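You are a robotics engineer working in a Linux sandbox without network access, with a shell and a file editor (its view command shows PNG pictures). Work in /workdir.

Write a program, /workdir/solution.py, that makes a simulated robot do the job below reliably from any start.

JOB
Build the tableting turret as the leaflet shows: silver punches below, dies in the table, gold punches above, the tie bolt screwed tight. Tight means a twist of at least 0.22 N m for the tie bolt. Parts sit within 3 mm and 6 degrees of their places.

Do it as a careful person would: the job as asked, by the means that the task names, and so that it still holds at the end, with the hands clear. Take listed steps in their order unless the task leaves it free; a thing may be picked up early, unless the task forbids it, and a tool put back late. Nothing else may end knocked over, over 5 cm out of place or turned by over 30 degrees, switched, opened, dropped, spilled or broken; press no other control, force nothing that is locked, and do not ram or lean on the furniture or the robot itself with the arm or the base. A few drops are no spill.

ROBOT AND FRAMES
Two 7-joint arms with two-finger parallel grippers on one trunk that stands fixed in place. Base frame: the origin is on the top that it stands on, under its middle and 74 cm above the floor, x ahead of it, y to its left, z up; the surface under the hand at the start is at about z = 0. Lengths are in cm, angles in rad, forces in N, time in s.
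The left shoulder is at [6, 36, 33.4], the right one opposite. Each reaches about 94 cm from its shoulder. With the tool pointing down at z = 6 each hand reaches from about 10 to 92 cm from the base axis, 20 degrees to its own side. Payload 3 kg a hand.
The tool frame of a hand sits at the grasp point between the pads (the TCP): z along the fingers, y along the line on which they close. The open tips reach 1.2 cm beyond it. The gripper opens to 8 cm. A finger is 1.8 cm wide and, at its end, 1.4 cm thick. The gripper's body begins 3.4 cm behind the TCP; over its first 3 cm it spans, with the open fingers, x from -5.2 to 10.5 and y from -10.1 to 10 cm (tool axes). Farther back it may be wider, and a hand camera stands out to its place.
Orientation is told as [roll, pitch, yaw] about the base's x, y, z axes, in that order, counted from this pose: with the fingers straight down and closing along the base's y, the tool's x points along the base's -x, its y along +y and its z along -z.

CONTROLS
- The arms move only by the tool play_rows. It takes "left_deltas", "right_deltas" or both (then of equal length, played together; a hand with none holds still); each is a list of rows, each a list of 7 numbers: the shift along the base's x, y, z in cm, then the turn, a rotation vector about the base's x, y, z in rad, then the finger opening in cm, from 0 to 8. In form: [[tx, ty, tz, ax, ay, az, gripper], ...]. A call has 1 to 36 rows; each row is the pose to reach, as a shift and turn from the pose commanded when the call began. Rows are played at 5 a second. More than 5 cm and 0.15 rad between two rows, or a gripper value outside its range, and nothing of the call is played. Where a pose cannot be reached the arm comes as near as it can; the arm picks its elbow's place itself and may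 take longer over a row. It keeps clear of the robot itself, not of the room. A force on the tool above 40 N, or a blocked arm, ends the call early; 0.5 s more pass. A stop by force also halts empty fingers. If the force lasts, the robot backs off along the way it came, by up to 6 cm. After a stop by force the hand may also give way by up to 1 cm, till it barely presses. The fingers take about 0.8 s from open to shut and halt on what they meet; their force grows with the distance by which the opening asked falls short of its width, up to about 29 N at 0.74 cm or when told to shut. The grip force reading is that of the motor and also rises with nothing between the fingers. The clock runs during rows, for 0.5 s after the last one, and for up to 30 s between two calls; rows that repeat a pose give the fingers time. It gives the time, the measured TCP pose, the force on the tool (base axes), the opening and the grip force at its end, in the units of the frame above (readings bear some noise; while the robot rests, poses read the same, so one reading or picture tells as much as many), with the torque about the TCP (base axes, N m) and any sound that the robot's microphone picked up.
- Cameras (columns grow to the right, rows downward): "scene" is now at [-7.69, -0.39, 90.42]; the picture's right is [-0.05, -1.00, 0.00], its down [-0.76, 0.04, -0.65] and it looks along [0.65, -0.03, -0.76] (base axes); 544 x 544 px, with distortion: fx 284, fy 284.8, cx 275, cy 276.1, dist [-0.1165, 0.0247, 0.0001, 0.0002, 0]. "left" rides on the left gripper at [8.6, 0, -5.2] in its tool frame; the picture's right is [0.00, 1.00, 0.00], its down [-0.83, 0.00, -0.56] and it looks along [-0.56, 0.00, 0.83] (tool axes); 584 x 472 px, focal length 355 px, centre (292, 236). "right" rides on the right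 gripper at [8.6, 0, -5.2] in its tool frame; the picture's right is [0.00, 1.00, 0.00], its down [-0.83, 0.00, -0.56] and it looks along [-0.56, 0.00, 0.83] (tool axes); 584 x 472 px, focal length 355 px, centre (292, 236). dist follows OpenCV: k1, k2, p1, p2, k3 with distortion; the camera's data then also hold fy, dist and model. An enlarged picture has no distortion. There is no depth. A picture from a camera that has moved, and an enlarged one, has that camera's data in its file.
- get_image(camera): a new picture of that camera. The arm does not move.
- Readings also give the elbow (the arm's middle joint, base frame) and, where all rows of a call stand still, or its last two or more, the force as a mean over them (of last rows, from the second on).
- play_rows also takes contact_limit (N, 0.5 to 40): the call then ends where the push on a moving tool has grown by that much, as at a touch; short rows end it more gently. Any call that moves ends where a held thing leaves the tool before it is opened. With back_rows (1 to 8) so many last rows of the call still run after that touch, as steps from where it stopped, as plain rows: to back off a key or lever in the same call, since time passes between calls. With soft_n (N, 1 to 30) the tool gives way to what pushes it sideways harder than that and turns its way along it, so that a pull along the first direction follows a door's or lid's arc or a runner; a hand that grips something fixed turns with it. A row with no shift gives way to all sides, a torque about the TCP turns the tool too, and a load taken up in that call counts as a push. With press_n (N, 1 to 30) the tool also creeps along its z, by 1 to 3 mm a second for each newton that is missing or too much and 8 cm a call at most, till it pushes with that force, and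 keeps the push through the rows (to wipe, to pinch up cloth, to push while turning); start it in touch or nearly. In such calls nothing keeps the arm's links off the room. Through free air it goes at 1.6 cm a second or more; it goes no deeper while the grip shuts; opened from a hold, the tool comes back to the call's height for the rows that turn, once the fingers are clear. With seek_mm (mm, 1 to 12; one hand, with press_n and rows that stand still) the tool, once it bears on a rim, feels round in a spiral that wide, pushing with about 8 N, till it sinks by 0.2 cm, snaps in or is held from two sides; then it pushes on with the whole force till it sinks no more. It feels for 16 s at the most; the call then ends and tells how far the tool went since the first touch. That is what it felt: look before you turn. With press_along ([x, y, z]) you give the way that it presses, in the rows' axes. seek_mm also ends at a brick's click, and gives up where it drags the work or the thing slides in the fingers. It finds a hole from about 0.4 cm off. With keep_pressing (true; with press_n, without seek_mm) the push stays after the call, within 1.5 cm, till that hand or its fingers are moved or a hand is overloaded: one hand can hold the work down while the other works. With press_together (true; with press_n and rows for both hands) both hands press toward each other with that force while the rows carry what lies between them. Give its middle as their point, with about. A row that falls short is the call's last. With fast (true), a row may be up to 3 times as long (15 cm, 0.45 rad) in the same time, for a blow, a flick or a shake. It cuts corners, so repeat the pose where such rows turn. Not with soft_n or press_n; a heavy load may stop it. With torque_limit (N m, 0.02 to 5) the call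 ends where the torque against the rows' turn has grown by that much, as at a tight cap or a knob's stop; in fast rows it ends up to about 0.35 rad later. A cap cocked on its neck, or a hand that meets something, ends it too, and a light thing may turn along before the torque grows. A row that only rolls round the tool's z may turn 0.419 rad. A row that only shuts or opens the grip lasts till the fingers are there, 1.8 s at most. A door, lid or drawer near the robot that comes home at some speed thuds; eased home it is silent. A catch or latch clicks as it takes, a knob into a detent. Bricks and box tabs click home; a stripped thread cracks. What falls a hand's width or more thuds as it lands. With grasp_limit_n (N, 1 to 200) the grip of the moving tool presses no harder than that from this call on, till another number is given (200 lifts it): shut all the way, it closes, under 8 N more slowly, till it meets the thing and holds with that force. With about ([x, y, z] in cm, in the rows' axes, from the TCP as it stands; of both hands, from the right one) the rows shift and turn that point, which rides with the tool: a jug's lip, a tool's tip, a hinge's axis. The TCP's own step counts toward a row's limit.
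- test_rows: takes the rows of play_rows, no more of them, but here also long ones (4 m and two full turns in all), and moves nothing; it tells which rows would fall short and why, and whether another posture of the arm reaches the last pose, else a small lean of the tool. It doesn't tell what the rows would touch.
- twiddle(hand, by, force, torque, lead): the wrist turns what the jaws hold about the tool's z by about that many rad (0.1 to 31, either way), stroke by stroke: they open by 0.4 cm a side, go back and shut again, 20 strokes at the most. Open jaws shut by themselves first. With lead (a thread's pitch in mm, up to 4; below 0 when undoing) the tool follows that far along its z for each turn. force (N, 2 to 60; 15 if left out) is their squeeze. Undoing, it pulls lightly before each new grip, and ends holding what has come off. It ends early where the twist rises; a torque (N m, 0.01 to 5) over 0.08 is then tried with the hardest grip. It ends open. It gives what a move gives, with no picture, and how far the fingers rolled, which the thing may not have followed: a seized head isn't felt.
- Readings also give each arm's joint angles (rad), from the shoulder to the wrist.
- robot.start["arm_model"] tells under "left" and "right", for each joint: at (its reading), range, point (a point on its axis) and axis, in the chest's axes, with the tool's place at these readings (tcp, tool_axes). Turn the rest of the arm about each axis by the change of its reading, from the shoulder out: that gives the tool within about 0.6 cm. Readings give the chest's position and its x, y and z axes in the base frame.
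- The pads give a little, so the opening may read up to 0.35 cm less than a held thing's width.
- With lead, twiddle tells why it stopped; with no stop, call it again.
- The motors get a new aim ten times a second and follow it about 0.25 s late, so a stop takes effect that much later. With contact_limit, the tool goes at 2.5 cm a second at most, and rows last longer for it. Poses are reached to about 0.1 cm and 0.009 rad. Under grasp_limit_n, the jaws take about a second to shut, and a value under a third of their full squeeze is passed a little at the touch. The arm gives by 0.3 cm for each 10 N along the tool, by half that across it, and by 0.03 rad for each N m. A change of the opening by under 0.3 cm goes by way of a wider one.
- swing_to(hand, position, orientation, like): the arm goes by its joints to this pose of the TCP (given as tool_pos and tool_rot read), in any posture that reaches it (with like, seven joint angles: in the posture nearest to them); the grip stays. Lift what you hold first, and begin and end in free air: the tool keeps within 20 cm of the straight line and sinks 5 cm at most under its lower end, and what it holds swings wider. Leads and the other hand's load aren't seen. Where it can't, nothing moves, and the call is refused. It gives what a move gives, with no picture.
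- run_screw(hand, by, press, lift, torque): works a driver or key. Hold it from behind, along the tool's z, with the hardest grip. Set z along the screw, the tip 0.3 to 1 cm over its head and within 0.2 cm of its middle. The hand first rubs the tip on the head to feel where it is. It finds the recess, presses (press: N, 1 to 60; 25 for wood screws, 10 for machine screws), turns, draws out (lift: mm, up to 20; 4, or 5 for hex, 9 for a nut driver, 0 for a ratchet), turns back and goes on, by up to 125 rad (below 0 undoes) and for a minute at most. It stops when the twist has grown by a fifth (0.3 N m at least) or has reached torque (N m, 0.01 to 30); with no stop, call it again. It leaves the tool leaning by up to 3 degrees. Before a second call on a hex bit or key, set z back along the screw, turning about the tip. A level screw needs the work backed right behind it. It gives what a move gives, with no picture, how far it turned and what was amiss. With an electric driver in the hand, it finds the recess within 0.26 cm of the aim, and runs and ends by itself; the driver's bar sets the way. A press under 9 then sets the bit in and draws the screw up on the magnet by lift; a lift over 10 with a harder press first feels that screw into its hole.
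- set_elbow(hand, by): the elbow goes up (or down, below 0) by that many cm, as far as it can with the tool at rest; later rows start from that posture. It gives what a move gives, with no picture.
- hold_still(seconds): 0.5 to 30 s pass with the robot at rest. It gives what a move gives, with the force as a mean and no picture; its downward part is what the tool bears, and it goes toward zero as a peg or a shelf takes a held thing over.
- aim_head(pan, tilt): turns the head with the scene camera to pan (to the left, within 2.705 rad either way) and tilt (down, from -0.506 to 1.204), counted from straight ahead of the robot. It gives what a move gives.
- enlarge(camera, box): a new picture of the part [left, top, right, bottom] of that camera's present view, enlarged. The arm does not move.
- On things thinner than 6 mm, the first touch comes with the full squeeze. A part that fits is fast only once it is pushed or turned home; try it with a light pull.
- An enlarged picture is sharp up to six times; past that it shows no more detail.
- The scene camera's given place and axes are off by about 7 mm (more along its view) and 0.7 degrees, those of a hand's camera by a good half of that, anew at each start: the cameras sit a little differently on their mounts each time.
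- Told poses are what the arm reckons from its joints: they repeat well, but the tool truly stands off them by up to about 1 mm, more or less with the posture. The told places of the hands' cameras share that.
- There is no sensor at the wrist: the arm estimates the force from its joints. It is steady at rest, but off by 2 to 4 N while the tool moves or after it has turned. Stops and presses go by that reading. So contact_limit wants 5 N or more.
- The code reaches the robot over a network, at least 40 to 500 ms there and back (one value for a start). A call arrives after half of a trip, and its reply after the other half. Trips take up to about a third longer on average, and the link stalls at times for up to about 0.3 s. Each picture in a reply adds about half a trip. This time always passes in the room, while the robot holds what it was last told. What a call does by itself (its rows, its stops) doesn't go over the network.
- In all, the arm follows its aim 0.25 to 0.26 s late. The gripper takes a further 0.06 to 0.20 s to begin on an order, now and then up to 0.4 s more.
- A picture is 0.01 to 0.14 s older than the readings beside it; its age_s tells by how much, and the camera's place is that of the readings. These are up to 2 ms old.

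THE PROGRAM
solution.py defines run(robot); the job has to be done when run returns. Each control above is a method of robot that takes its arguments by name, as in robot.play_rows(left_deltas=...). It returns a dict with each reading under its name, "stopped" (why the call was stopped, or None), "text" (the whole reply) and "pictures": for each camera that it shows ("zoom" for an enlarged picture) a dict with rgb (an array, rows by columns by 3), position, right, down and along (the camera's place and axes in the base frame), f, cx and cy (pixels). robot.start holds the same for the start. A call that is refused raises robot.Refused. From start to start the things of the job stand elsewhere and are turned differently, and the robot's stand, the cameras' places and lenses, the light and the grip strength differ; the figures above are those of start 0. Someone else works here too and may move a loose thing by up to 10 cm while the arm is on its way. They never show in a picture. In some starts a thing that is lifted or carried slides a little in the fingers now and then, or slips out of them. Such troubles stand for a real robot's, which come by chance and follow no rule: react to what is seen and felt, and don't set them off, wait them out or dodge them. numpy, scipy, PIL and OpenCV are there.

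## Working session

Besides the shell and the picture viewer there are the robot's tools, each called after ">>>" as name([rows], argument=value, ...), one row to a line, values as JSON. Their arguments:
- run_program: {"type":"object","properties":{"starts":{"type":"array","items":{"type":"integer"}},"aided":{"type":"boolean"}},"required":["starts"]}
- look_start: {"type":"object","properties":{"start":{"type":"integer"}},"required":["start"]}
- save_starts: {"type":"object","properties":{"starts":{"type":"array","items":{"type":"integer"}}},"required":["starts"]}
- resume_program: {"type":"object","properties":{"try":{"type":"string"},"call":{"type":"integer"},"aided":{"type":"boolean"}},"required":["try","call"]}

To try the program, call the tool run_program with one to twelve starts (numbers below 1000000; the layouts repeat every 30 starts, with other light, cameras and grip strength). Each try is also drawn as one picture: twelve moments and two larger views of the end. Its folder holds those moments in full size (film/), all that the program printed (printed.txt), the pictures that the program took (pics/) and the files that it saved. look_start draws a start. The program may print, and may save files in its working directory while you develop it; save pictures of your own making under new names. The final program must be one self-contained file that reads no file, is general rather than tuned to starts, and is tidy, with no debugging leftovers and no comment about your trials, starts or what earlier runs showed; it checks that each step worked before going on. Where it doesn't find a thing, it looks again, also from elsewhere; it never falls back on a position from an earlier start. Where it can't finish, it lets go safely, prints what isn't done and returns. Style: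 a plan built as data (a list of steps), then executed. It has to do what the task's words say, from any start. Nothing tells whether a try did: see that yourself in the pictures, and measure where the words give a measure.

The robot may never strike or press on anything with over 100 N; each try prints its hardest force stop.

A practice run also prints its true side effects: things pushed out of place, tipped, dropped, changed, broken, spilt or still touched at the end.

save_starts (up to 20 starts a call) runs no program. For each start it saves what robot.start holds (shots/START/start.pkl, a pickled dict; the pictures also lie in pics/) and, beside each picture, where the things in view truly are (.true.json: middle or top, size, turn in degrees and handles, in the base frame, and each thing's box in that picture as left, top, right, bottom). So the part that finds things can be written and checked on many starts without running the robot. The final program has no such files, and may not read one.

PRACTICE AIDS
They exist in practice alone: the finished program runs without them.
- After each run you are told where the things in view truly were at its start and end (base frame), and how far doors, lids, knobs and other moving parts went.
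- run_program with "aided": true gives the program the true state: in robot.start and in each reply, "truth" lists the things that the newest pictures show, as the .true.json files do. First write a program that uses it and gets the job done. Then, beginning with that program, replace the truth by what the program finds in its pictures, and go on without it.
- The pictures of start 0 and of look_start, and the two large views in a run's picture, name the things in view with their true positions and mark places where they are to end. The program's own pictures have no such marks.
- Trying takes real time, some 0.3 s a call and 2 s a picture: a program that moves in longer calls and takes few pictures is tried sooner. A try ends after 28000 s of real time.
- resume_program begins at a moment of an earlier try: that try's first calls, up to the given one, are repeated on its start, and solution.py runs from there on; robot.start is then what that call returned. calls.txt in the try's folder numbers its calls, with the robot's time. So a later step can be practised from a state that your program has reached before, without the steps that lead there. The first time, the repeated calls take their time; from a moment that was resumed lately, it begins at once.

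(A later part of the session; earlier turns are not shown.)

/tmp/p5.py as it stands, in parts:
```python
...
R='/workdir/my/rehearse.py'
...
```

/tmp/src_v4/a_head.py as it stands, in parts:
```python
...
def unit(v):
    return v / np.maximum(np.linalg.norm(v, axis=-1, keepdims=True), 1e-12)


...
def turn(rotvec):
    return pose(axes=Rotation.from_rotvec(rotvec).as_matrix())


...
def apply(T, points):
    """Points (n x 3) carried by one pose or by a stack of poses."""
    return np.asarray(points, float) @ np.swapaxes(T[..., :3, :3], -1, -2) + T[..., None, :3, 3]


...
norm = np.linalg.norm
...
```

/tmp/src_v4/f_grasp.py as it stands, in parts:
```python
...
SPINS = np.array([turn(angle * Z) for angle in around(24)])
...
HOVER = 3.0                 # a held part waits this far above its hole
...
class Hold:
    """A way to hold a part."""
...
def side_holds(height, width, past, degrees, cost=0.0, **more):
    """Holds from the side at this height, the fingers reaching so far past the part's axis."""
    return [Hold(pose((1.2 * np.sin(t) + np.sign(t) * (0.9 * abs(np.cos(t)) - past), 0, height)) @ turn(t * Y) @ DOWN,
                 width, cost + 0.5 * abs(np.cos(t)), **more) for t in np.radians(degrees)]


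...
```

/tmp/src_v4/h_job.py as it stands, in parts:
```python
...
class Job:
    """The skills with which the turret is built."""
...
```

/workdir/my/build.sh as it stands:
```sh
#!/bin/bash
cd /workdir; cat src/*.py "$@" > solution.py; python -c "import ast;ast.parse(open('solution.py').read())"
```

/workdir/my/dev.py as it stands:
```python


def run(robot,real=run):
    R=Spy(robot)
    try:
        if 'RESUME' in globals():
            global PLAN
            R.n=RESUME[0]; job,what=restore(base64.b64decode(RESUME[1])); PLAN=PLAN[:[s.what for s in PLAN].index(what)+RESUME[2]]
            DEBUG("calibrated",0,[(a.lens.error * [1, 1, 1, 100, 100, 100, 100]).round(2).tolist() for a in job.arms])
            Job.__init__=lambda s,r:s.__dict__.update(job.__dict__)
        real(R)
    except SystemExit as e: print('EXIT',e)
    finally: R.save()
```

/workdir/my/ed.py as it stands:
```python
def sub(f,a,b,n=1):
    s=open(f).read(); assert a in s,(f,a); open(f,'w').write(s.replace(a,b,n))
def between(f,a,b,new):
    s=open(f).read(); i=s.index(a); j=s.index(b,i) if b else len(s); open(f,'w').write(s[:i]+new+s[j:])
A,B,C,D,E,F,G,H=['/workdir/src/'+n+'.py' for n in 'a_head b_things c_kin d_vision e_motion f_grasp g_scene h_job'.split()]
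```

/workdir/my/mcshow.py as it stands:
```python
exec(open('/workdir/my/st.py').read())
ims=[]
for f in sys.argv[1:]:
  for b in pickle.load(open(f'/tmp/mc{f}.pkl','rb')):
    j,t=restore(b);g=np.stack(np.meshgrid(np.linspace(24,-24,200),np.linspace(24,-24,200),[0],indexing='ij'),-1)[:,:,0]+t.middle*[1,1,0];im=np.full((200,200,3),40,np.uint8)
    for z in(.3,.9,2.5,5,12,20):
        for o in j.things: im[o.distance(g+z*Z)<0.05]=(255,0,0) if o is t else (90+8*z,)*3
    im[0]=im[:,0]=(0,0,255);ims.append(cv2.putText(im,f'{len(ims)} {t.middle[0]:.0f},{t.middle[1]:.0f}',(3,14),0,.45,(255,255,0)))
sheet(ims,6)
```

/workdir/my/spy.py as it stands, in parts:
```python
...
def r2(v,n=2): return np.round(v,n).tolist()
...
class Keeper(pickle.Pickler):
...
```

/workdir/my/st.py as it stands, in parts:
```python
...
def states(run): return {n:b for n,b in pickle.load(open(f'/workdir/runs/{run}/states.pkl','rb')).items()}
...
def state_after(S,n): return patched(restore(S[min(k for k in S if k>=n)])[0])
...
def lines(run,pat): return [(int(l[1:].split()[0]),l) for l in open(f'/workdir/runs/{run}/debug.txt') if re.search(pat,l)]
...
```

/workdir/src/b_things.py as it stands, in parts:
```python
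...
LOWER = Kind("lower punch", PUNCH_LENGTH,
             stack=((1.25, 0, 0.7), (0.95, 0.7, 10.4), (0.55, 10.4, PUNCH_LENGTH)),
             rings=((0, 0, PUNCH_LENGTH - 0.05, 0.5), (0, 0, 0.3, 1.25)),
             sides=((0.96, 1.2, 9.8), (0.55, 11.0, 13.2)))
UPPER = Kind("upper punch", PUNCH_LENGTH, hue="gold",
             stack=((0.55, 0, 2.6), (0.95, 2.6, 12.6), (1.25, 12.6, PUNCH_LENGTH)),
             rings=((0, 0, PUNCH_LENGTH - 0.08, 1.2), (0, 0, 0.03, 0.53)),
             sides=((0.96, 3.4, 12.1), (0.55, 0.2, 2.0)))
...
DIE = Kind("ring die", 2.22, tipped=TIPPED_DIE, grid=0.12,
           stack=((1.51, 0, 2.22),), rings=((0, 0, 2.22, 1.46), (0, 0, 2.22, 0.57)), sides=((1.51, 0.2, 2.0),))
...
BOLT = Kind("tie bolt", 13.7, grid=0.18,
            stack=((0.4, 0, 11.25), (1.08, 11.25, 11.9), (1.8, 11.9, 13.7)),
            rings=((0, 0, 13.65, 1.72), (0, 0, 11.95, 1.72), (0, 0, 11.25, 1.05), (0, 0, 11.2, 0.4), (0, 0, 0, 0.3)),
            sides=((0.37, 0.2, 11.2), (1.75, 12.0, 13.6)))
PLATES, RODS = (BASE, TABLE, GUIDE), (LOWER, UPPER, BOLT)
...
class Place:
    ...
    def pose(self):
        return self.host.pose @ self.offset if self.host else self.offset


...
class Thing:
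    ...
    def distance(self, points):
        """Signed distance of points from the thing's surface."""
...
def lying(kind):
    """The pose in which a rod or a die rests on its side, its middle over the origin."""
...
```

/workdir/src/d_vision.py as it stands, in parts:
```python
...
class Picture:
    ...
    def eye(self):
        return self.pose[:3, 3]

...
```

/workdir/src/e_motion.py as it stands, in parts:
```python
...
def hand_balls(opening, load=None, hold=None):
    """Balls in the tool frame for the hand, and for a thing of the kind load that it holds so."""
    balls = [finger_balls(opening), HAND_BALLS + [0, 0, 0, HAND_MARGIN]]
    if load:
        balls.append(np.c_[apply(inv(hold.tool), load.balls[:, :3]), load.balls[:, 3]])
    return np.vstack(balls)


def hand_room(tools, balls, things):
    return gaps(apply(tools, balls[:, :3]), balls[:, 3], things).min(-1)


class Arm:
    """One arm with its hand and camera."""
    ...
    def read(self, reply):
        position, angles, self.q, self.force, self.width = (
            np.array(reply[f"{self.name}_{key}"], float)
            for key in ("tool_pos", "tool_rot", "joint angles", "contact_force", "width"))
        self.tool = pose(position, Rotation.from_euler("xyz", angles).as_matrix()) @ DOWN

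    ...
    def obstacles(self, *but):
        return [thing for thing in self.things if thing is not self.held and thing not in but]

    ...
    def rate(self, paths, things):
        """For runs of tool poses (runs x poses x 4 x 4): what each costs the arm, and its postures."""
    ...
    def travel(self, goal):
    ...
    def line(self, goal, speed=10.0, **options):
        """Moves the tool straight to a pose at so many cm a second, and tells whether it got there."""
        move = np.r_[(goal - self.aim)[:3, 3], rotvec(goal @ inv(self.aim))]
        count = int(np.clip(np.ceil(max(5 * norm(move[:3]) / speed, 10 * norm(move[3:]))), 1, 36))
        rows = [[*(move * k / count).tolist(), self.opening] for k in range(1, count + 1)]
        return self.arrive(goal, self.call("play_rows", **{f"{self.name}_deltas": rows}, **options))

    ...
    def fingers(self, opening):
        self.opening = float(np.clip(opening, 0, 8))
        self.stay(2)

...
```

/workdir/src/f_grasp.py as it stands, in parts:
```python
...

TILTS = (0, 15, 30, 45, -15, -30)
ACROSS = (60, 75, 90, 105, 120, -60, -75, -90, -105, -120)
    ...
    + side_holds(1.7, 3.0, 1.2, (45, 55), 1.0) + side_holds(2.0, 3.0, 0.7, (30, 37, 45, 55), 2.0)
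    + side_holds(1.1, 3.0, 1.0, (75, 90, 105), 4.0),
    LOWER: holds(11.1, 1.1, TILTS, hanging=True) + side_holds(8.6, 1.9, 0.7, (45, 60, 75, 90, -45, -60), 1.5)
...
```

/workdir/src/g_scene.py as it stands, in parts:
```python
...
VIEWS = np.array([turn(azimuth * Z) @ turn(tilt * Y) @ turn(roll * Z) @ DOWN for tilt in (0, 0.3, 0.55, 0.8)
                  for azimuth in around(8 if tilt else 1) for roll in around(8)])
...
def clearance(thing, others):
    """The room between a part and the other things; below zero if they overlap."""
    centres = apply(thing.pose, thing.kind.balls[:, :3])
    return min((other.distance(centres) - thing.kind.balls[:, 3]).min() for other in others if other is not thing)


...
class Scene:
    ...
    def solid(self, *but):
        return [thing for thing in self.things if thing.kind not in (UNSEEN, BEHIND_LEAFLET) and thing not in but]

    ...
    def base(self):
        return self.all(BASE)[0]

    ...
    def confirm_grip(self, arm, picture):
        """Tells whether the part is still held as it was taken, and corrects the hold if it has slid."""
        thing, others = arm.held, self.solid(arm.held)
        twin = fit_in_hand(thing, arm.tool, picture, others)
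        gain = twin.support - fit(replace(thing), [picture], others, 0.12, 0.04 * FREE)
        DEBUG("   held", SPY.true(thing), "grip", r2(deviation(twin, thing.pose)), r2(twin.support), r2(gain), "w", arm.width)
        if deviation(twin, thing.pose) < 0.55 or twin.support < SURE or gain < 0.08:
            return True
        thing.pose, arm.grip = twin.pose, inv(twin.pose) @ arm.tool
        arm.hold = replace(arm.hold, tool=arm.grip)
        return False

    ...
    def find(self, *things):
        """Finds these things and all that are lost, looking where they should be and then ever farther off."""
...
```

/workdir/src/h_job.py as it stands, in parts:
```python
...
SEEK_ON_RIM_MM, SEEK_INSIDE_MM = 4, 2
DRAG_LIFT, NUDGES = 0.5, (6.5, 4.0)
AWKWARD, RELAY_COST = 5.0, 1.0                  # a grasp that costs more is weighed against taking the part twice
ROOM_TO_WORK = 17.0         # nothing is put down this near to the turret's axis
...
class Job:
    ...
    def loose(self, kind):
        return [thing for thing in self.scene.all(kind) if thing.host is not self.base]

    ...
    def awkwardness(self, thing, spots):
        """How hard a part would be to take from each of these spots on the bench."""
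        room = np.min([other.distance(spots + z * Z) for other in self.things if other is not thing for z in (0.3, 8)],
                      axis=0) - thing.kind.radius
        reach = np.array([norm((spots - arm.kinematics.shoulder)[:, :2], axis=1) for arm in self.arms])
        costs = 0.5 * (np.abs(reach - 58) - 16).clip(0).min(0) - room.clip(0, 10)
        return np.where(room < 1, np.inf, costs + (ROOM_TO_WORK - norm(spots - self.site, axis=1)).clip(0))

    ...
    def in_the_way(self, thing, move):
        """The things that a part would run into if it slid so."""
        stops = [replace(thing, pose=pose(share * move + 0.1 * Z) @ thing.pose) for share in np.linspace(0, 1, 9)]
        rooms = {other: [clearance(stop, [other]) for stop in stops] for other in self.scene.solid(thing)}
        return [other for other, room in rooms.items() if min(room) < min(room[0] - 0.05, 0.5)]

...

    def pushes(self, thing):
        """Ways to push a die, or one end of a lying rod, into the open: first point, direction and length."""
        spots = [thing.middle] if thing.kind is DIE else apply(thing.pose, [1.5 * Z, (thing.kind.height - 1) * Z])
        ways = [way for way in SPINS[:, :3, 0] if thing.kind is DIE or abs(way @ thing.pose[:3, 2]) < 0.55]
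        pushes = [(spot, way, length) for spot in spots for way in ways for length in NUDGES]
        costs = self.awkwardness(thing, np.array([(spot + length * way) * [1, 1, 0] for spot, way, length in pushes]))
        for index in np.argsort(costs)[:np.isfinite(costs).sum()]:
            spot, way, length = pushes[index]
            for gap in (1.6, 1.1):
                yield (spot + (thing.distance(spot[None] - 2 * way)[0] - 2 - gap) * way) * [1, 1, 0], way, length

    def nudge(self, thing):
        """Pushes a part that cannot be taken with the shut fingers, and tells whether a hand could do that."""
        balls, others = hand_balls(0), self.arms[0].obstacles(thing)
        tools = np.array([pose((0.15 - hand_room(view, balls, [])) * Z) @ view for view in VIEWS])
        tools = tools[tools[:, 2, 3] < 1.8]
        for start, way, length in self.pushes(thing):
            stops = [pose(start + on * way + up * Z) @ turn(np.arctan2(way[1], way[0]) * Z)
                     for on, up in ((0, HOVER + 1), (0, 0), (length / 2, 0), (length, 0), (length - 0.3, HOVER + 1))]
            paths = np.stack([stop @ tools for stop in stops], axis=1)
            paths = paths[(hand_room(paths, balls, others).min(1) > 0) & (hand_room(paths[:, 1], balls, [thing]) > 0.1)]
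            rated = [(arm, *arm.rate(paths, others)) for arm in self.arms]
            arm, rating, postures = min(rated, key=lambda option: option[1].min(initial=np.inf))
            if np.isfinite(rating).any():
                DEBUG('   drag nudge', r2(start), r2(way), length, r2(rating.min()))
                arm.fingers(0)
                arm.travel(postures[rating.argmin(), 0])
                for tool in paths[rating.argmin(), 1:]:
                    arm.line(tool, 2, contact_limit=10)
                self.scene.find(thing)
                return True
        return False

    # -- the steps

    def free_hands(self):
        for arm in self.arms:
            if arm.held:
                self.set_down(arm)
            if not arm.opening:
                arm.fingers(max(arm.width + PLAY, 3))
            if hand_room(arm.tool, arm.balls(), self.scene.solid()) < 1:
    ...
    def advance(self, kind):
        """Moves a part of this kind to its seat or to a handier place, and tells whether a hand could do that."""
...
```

```bash
cd /workdir; export OMP_NUM_THREADS=1 OPENBLAS_NUM_THREADS=1; python - <<'E'
exec(open('my/ed.py').read())
between(H,'    def pushes(','    # -- the steps','''    def pushes(self, thing):
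        """Ways to push a die or a lying rod into the open, the best first: first point, direction and length."""
        axis, ways = unit(thing.pose[:3, 2] * [1, 1, 0]), SPINS[:, :3, 0]
        pushes = [(thing.middle, way, length, 1) for way in ways for length in NUDGES]
        if thing.kind in RODS:
            ends = apply(thing.pose, [1.5 * Z, (thing.kind.height - 1) * Z])
            pushes = [(end, way, length, 1) for end, way in zip(ends, (axis, -axis)) for length in SHOVES]
            pushes += [(end, way, length, 0.5) for end in ends for way in ways[np.abs(ways @ axis) < 0.55]
                       for length in NUDGES]
        moves = np.array([share * length * way for _, way, length, share in pushes] + [0 * X])
        costs = self.awkwardness(thing, thing.middle * [1, 1, 0] + moves) + 0.1 * norm(moves, axis=1)
        for index in np.argsort(costs)[:np.sum(costs < costs[-1])]:
            spot, way, length, share = pushes[index]
            for gap in () if self.in_the_way(thing, share * moves[index]) else (1.6, 1.1):
                PUSHED(thing, spot, way, length, share)
                yield (spot + (thing.distance(spot[None] - 2 * way)[0] - 2 - gap) * way) * [1, 1, 0], way, length

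    def nudge(self, thing):
        """Pushes a part that cannot be taken with the shut fingers, and tells whether a hand could do that."""
        balls, others = hand_balls(0), self.arms[0].obstacles(thing)
        tools = np.array([pose((0.15 - hand_room(view, balls, [])) * Z) @ view for view in VIEWS])
        tools = tools[tools[:, 2, 3] < 1.8]
        for start, way, length in self.pushes(thing):
            stops = [(0, HOVER + 1), *((on, 0) for on in np.linspace(0, length, int(2 + length / 3))),
                     (length - 0.3, HOVER + 1)]
            paths = np.stack([pose(start + on * way + up * Z) @ turn(np.arctan2(way[1], way[0]) * Z) @ tools
                              for on, up in stops], axis=1)
            paths = paths[hand_room(paths[:, 1], balls, others + [thing]) > 0.1]
            paths = paths[hand_room(paths, balls, others).min(1) > 0]
            rated = [(arm, *arm.rate(paths, others)) for arm in self.arms]
            arm, rating, postures = min(rated, key=lambda option: option[1].min(initial=np.inf))
            if np.isfinite(rating).any():
                DEBUG('   drag nudge', r2(start), r2(way), length, r2(rating.min()))
                arm.fingers(0)
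                arm.travel(postures[rating.argmin(), 0])
                arm.line(paths[rating.argmin(), 1], 2, contact_limit=10)
                arm.line(paths[rating.argmin(), -2], 2, contact_limit=10)
                arm.line(pose((HOVER + 1) * Z - 0.3 * way) @ arm.aim, 4)
                thing.pose = pose(0.7 * length * way) @ thing.pose
                self.scene.find(thing)
                return True
        return False

''')
sub(H,'''DRAG_LIFT, NUDGES = 0.5, (6.5, 4.0)
''','''DRAG_LIFT = 0.5
NUDGES, SHOVES = (4.0, 6.5), (5.0, 9.0, 13.0, 17.0)     # how far a part is pushed sideways, and a rod lengthwise
''')
sub(H,'PUSHED(thing, spot, way, length, share)','DEBUG("   push", r2(spot), r2(way), length, share)')
sub(F,'''    + side_holds(1.1, 3.0, 1.0, (75, 90, 105), 4.0),''','''    + side_holds(1.1, 3.0, 1.0, (75, 90, 105), 4.0) + [face_hold(radius) for radius in (0.2, 1.0)],''')
sub(F,'''TILTS = (0,''','''def face_hold(radius):
    """A hold on the two faces of a die that lies on its side, this far from its axis."""
    return Hold(pose((radius, 0, DIE.height / 2), np.transpose([Y, Z, -X])) @ pose(axes=np.diag([-1, 1, 1])), DIE.height, 5.0)


TILTS = (0,''')
sub(F,"np.transpose([Y, Z, -X])) @ pose(axes=np.diag([-1, 1, 1])),","np.transpose([-Y, Z, -X])),")
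sub(G,'''        thing, others = arm.held, self.solid(arm.held)
        twin = fit_in_hand''','''        thing, others = arm.held, self.solid(arm.held)
        if abs(arm.grip[2, 1]) > 0.9:           # held by its faces, a die cannot swing
            return True
        twin = fit_in_hand''')
E
python -c "
import numpy as np
X,Y,Z=np.eye(3);print(np.linalg.det(np.transpose([-Y,Z,-X])))"
cat > my/mc.py <<'E'
exec(open('/workdir/my/st.py').read())
LAST=[]
def DEBUG(*a):
    if a[0]=='   push': LAST[:]=a[1:]
class Got(Exception): pass
def mv(s,t,g,p):
    if t is PART: raise Got('seat' if p.host is s.base else 'relay')
    t.pose=p.pose; raise Got('other')
def fi(s,o): raise Got('nudge')
Job.move=mv;Arm.fingers=fi
rng=np.random.default_rng(int(sys.argv[1]));N=int(sys.argv[2]);R=[]
for run in sys.argv[3:]:
    S=states(run)
    for kind,pat in ((LOWER,'lower punch 4'),(DIE,'ring die 4'),(BOLT,'the tie bolt'),(UPPER,'upper punch 4')):
        n=lines(run,'STEP fit '+pat)[0][0];out=[]
        while len(out)<N:
            j=state_after(S,n);PART=t=j.loose(kind)[0];t.place=None
            c=(t.middle+rng.uniform(.0,.9)*(j.base.middle-t.middle)+rng.normal(0,8,3))*[1,1,0]
            t.pose=pose(c)@turn(rng.uniform(0,6.3)*Z)@lying(kind)
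            if clearance(t,j.things)<0 or not 0<c[0]<100: continue
            t0=time.time();res=''
            for k in range(4):
                b=io.BytesIO();Keeper(b).dump((j,t))
                try: j.advance(kind);r='NONE';R.append(zlib.compress(b.getvalue()))
                except Got as g: r=str(g)
                res+=r
                if r=='nudge':
                    spot,way,length,share=map(np.array,LAST);res+=f'{length*share:.0f}'
                    if share==1: t.pose=pose(length*way)@t.pose
                    else:
                        far=2*t.middle-spot;a,b2=(spot-far)@[1,1j,0],(spot+length*way-far)@[1,1j,0];t.pose=pose(far)@turn(np.angle(b2/a)*Z)@pose(-far)@t.pose
                elif r!='other': break
            out.append(f'{res}({time.time()-t0:.0f}s)')
        print(run[9:],kind.name,*out,flush=True)
pickle.dump(R,open(f'/tmp/mc{sys.argv[1]}.pkl','wb'))
E
(python my/mc.py 1 6 029_start44 029_start57 026_start47 > /tmp/a.txt 2>&1 & python my/mc.py 2 6 029_start33 026_start68 026_start86 > /tmp/b.txt 2>&1; wait); cat /tmp/a.txt /tmp/b.txt
```

```text
1.0
Still running in the background as job /tmp/bash_jobs.1000/5f3c5ea6077d (pid 9057).
```

```bash
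cd /workdir; export OMP_NUM_THREADS=1 OPENBLAS_NUM_THREADS=1; cat /tmp/a.txt /tmp/b.txt; python my/mcshow.py 1 2
```

```text
44 lower punch otherotherotherother(32s) relay(2s) relay(2s) relay(2s) relay(2s) relay(2s)
44 ring die relay(31s) relay(3s) nudge4relay(56s) NONE(16s) nudge4relay(52s) relay(20s)
44 tie bolt seat(2s) relay(4s) seat(3s) relay(6s) relay(4s) relay(5s)
44 upper punch relay(4s) relay(5s) NONE(0s) nudge3relay(43s) nudge3nudge2nudge3nudge3(2s) relay(3s)
57 lower punch relay(2s) seat(1s) seat(1s) relay(2s) relay(2s) relay(2s)
57 ring die nudge6relay(46s) relay(26s) relay(27s) relay(22s) relay(2s) relay(29s)
57 tie bolt seat(2s) seat(2s) relay(2s) relay(2s) NONE(2s) seat(1s)
57 upper punch seat(3s) seat(1s) seat(3s) seat(2s) seat(2s) relay(3s)
47 lower punch relay(3s) relay(2s) relay(2s) relay(2s) relay(2s) nudge5relay(5s)
47 ring die relay(2s) relay(2s) relay(14s) relay(30s) relay(2s) relay(2s)
47 tie bolt seat(2s) seat(2s) seat(2s) nudge3seat(2s) seat(2s) seat(2s)
47 upper punch relay(3s) nudge3relay(4s) relay(27s) relay(4s) relay(4s) relay(26s)
33 lower punch relay(2s) seat(3s) NONE(2s) seat(2s) seat(2s) seat(2s)
33 ring die relay(13s) relay(12s) relay(13s) relay(23s) relay(13s) relay(2s)
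33 tie bolt relay(2s) seat(1s) nudge17seat(2s) NONE(2s) NONE(2s) relay(2s)
33 upper punch seat(6s) seat(5s) seat(3s) seat(1s) seat(5s) seat(3s)
68 lower punch relay(2s) relay(2s) relay(5s) othernudge2NONE(3s) relay(3s) relay(3s)
68 ring die relay(2s) relay(2s) relay(14s) relay(16s) relay(3s) relay(2s)
68 tie bolt seat(2s) seat(2s) relay(2s) seat(2s) NONE(2s) seat(1s)
68 upper punch nudge3seat(2s) seat(3s) seat(1s) nudge13seat(6s) seat(6s) seat(6s)
86 lower punch relay(4s) relay(4s) relay(4s) relay(4s) relay(4s) relay(4s)
86 ring die relay(26s) relay(22s) nudge6relay(46s) relay(5s) nudge6relay(69s) NONE(2s)
86 tie bolt seat(3s) seat(3s) nudge17seat(5s) seat(3s) seat(3s) seat(2s)
86 upper punch nudge3relay(25s) relay(26s) relay(24s) relay(24s) NONE(1s) relay(3s)
```

View /workdir/my/m.png

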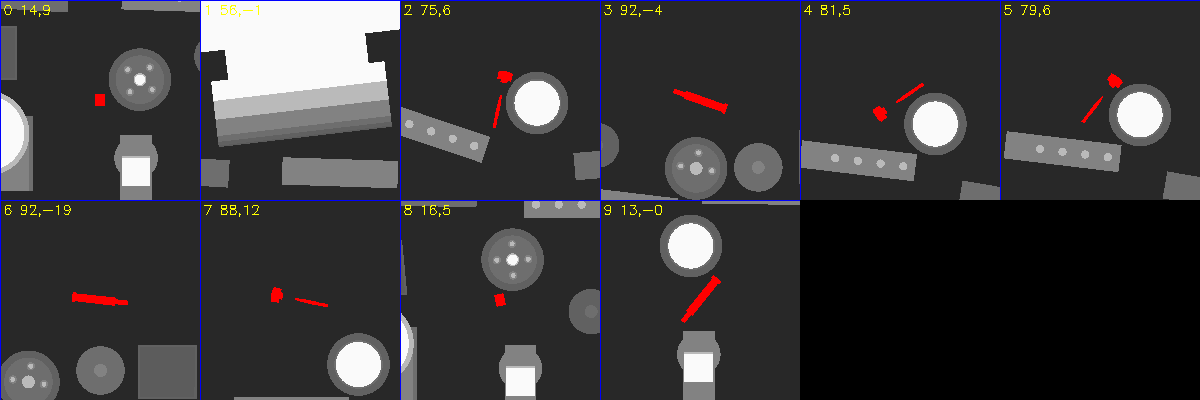

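```bash
cd /workdir; export OMP_NUM_THREADS=1 OPENBLAS_NUM_THREADS=1; cat my/reh.sh; cat my/rehearse.py | head -60; my/build.sh my/spy.py my/dev.py
```

```text
#!/bin/bash
# reh.sh "a b c" "d e f"
cd /workdir; export OMP_NUM_THREADS=1 OPENBLAS_NUM_THREADS=1
python my/rehearse.py $1 > /tmp/ra.txt 2>&1 & python my/rehearse.py $2 > /tmp/rb.txt 2>&1; wait; cat /tmp/ra.txt /tmp/rb.txt
# runs the plan on the kinematic mock with perfect vision
exec(open('/workdir/my/load.py').read())
for f in('mock','spy'): exec(open(f'/workdir/my/{f}.py').read())
import re,ast
SV={}
for blk in re.split(r'\n(?=\d+ L)',open('/workdir/my/survey.txt').read()):
    SV[int(blk.split()[0])]={m[1]:ast.literal_eval(m[2]) for m in re.finditer(r'     ([a-z ]+) (\[\(.*\)\]) ',blk)}
def world(n):
    tr=SV[n];W=[]
    for k in (BASE,TABLE,GUIDE,DIE):
        W+=[Thing(k,pose([*c[:2],0.4*(k is DIE and c[2]>1.3)])@turn(np.radians(y)*Z)) for c,y,_ in tr[k.name]]
    while sum(t.kind is DIE for t in W)<4: W.append(Thing(DIE,pose((17.9,48.6,0))))
    for k,rk in((LOWER,LOWER_RACK),(UPPER,UPPER_RACK)):
        c=np.array([t[0] for t in tr[k.name]]);d=c[3]-c[0];c=c.mean(0) if k is LOWER else c[2]
        r=Thing(rk,pose([*c[:2],0])@turn(np.arctan2(d[1],d[0])*Z));W+=[r]+[Thing(k,s.pose,s) for s in slots(r,k)]
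    T=pose((49,-3,0))@turn(QUARTER*Z) if W[0].pose[0,3]>50 else pose((51,1,0))@turn(-QUARTER*Z)
    for f in glob.glob(f'/workdir/runs/*_start{n}/world.pkl'):
        w=dict(pickle.load(open(f,'rb')));T=w['leaflet'];W.append(Thing(TRAY,w['tray']))
    W+=[Thing(LEAFLET,T),Thing(BEHIND_LEAFLET,T)]
    c,y,t=tr['tie bolt'][0]
    W.append(Thing(BOLT,pose([*c[:2],0])@turn(np.radians(y-90)*Z)@(lying(BOLT) if t>40 else pose())))
    for f in glob.glob(f'/workdir/runs/*_start{n}/world.pkl'): W[-1].pose=w['tie bolt']
    return W
def go(n,mod=None):
    R=Spy(Mock(n))
    def survey(s):
        s.things+=world(n); b=s.all(BASE)[0].pose[0,3]; s.zone=area_round(np.array([76 if b>50 else 25,0]),np.array([36,60]))
        if mod: mod(s)
    Scene.survey=survey
    def find(s,t=None):
        if t is None: return
        a=min(s.arms,key=lambda a:a.tool[2,3]);k,p=apply(t.pose,[12.6*Z,1.5*Z]);g=a.tool[:3,3]+1.6*unit((a.tool[:3,3]-p)*[1,1,0])
        t.pose=pose(k)@turn((np.arctan2(*(g-k)[1::-1])-np.arctan2(*(p-k)[1::-1]))*Z)@pose(-k)@t.pose
    Scene.find=find
    def conf(s,*a): return True
    Scene.confirm=Scene.confirm_host=Scene.confirm_grip=Scene.rests=conf
    def take(s,t,g,l,real=TAKE): R.r.shut=lambda h:g.hold.width; real(s,t,g,l)
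    Job.take=take
    Mock.twiddle=lambda s,**k:dict(s.st,stopped='torque')
    run(R)
FAILED=[]
def route(s,g,real=Arm.route):
    r=real(s,g)
    if r is None: f=io.BytesIO(); Keeper(f).dump((s,g)); FAILED.append(zlib.compress(f.getvalue()))
    return r
Arm.route=route
TAKE=Job.take;TRIES=2
if sys.argv[0].endswith('rehearse.py'):
  for n in map(int,sys.argv[1:]):
    OUT=open(f'/tmp/reh{n}.txt','w',1); t=time.time(); print('==',n,end=' ')
    try: go(n)
    except (Exception,SystemExit): traceback.print_exc(-2); break
    L=open(f'/tmp/reh{n}.txt').read(); pickle.dump((STATES,FAILED),open(f'/tmp/reh{n}.pkl','wb')); STATES.clear(); FAILED.clear()
    print('   ',re.findall(r'drag .*',L),SPY.n,'calls',round(time.time()-t),'s',' '.join(f'{m[0][0]}{m[1][0]}{m[2][0].upper()}{m[4]}({float(m[3]):.1f})' for m in re.findall(r'take (\w+) (\w+) \[.*\] (\w+) cost (\S+) w \S+ tilt (\S+)',L)),flush=True)
```

```bash
cd /workdir; export OMP_NUM_THREADS=1 OPENBLAS_NUM_THREADS=1; nohup nice python my/rehearse.py 20 21 22 23 25 1 2 3 7 8 10 13 14 17 26 27 28 29 > /tmp/ra.txt 2>&1 &
```

```text
(no output)
```

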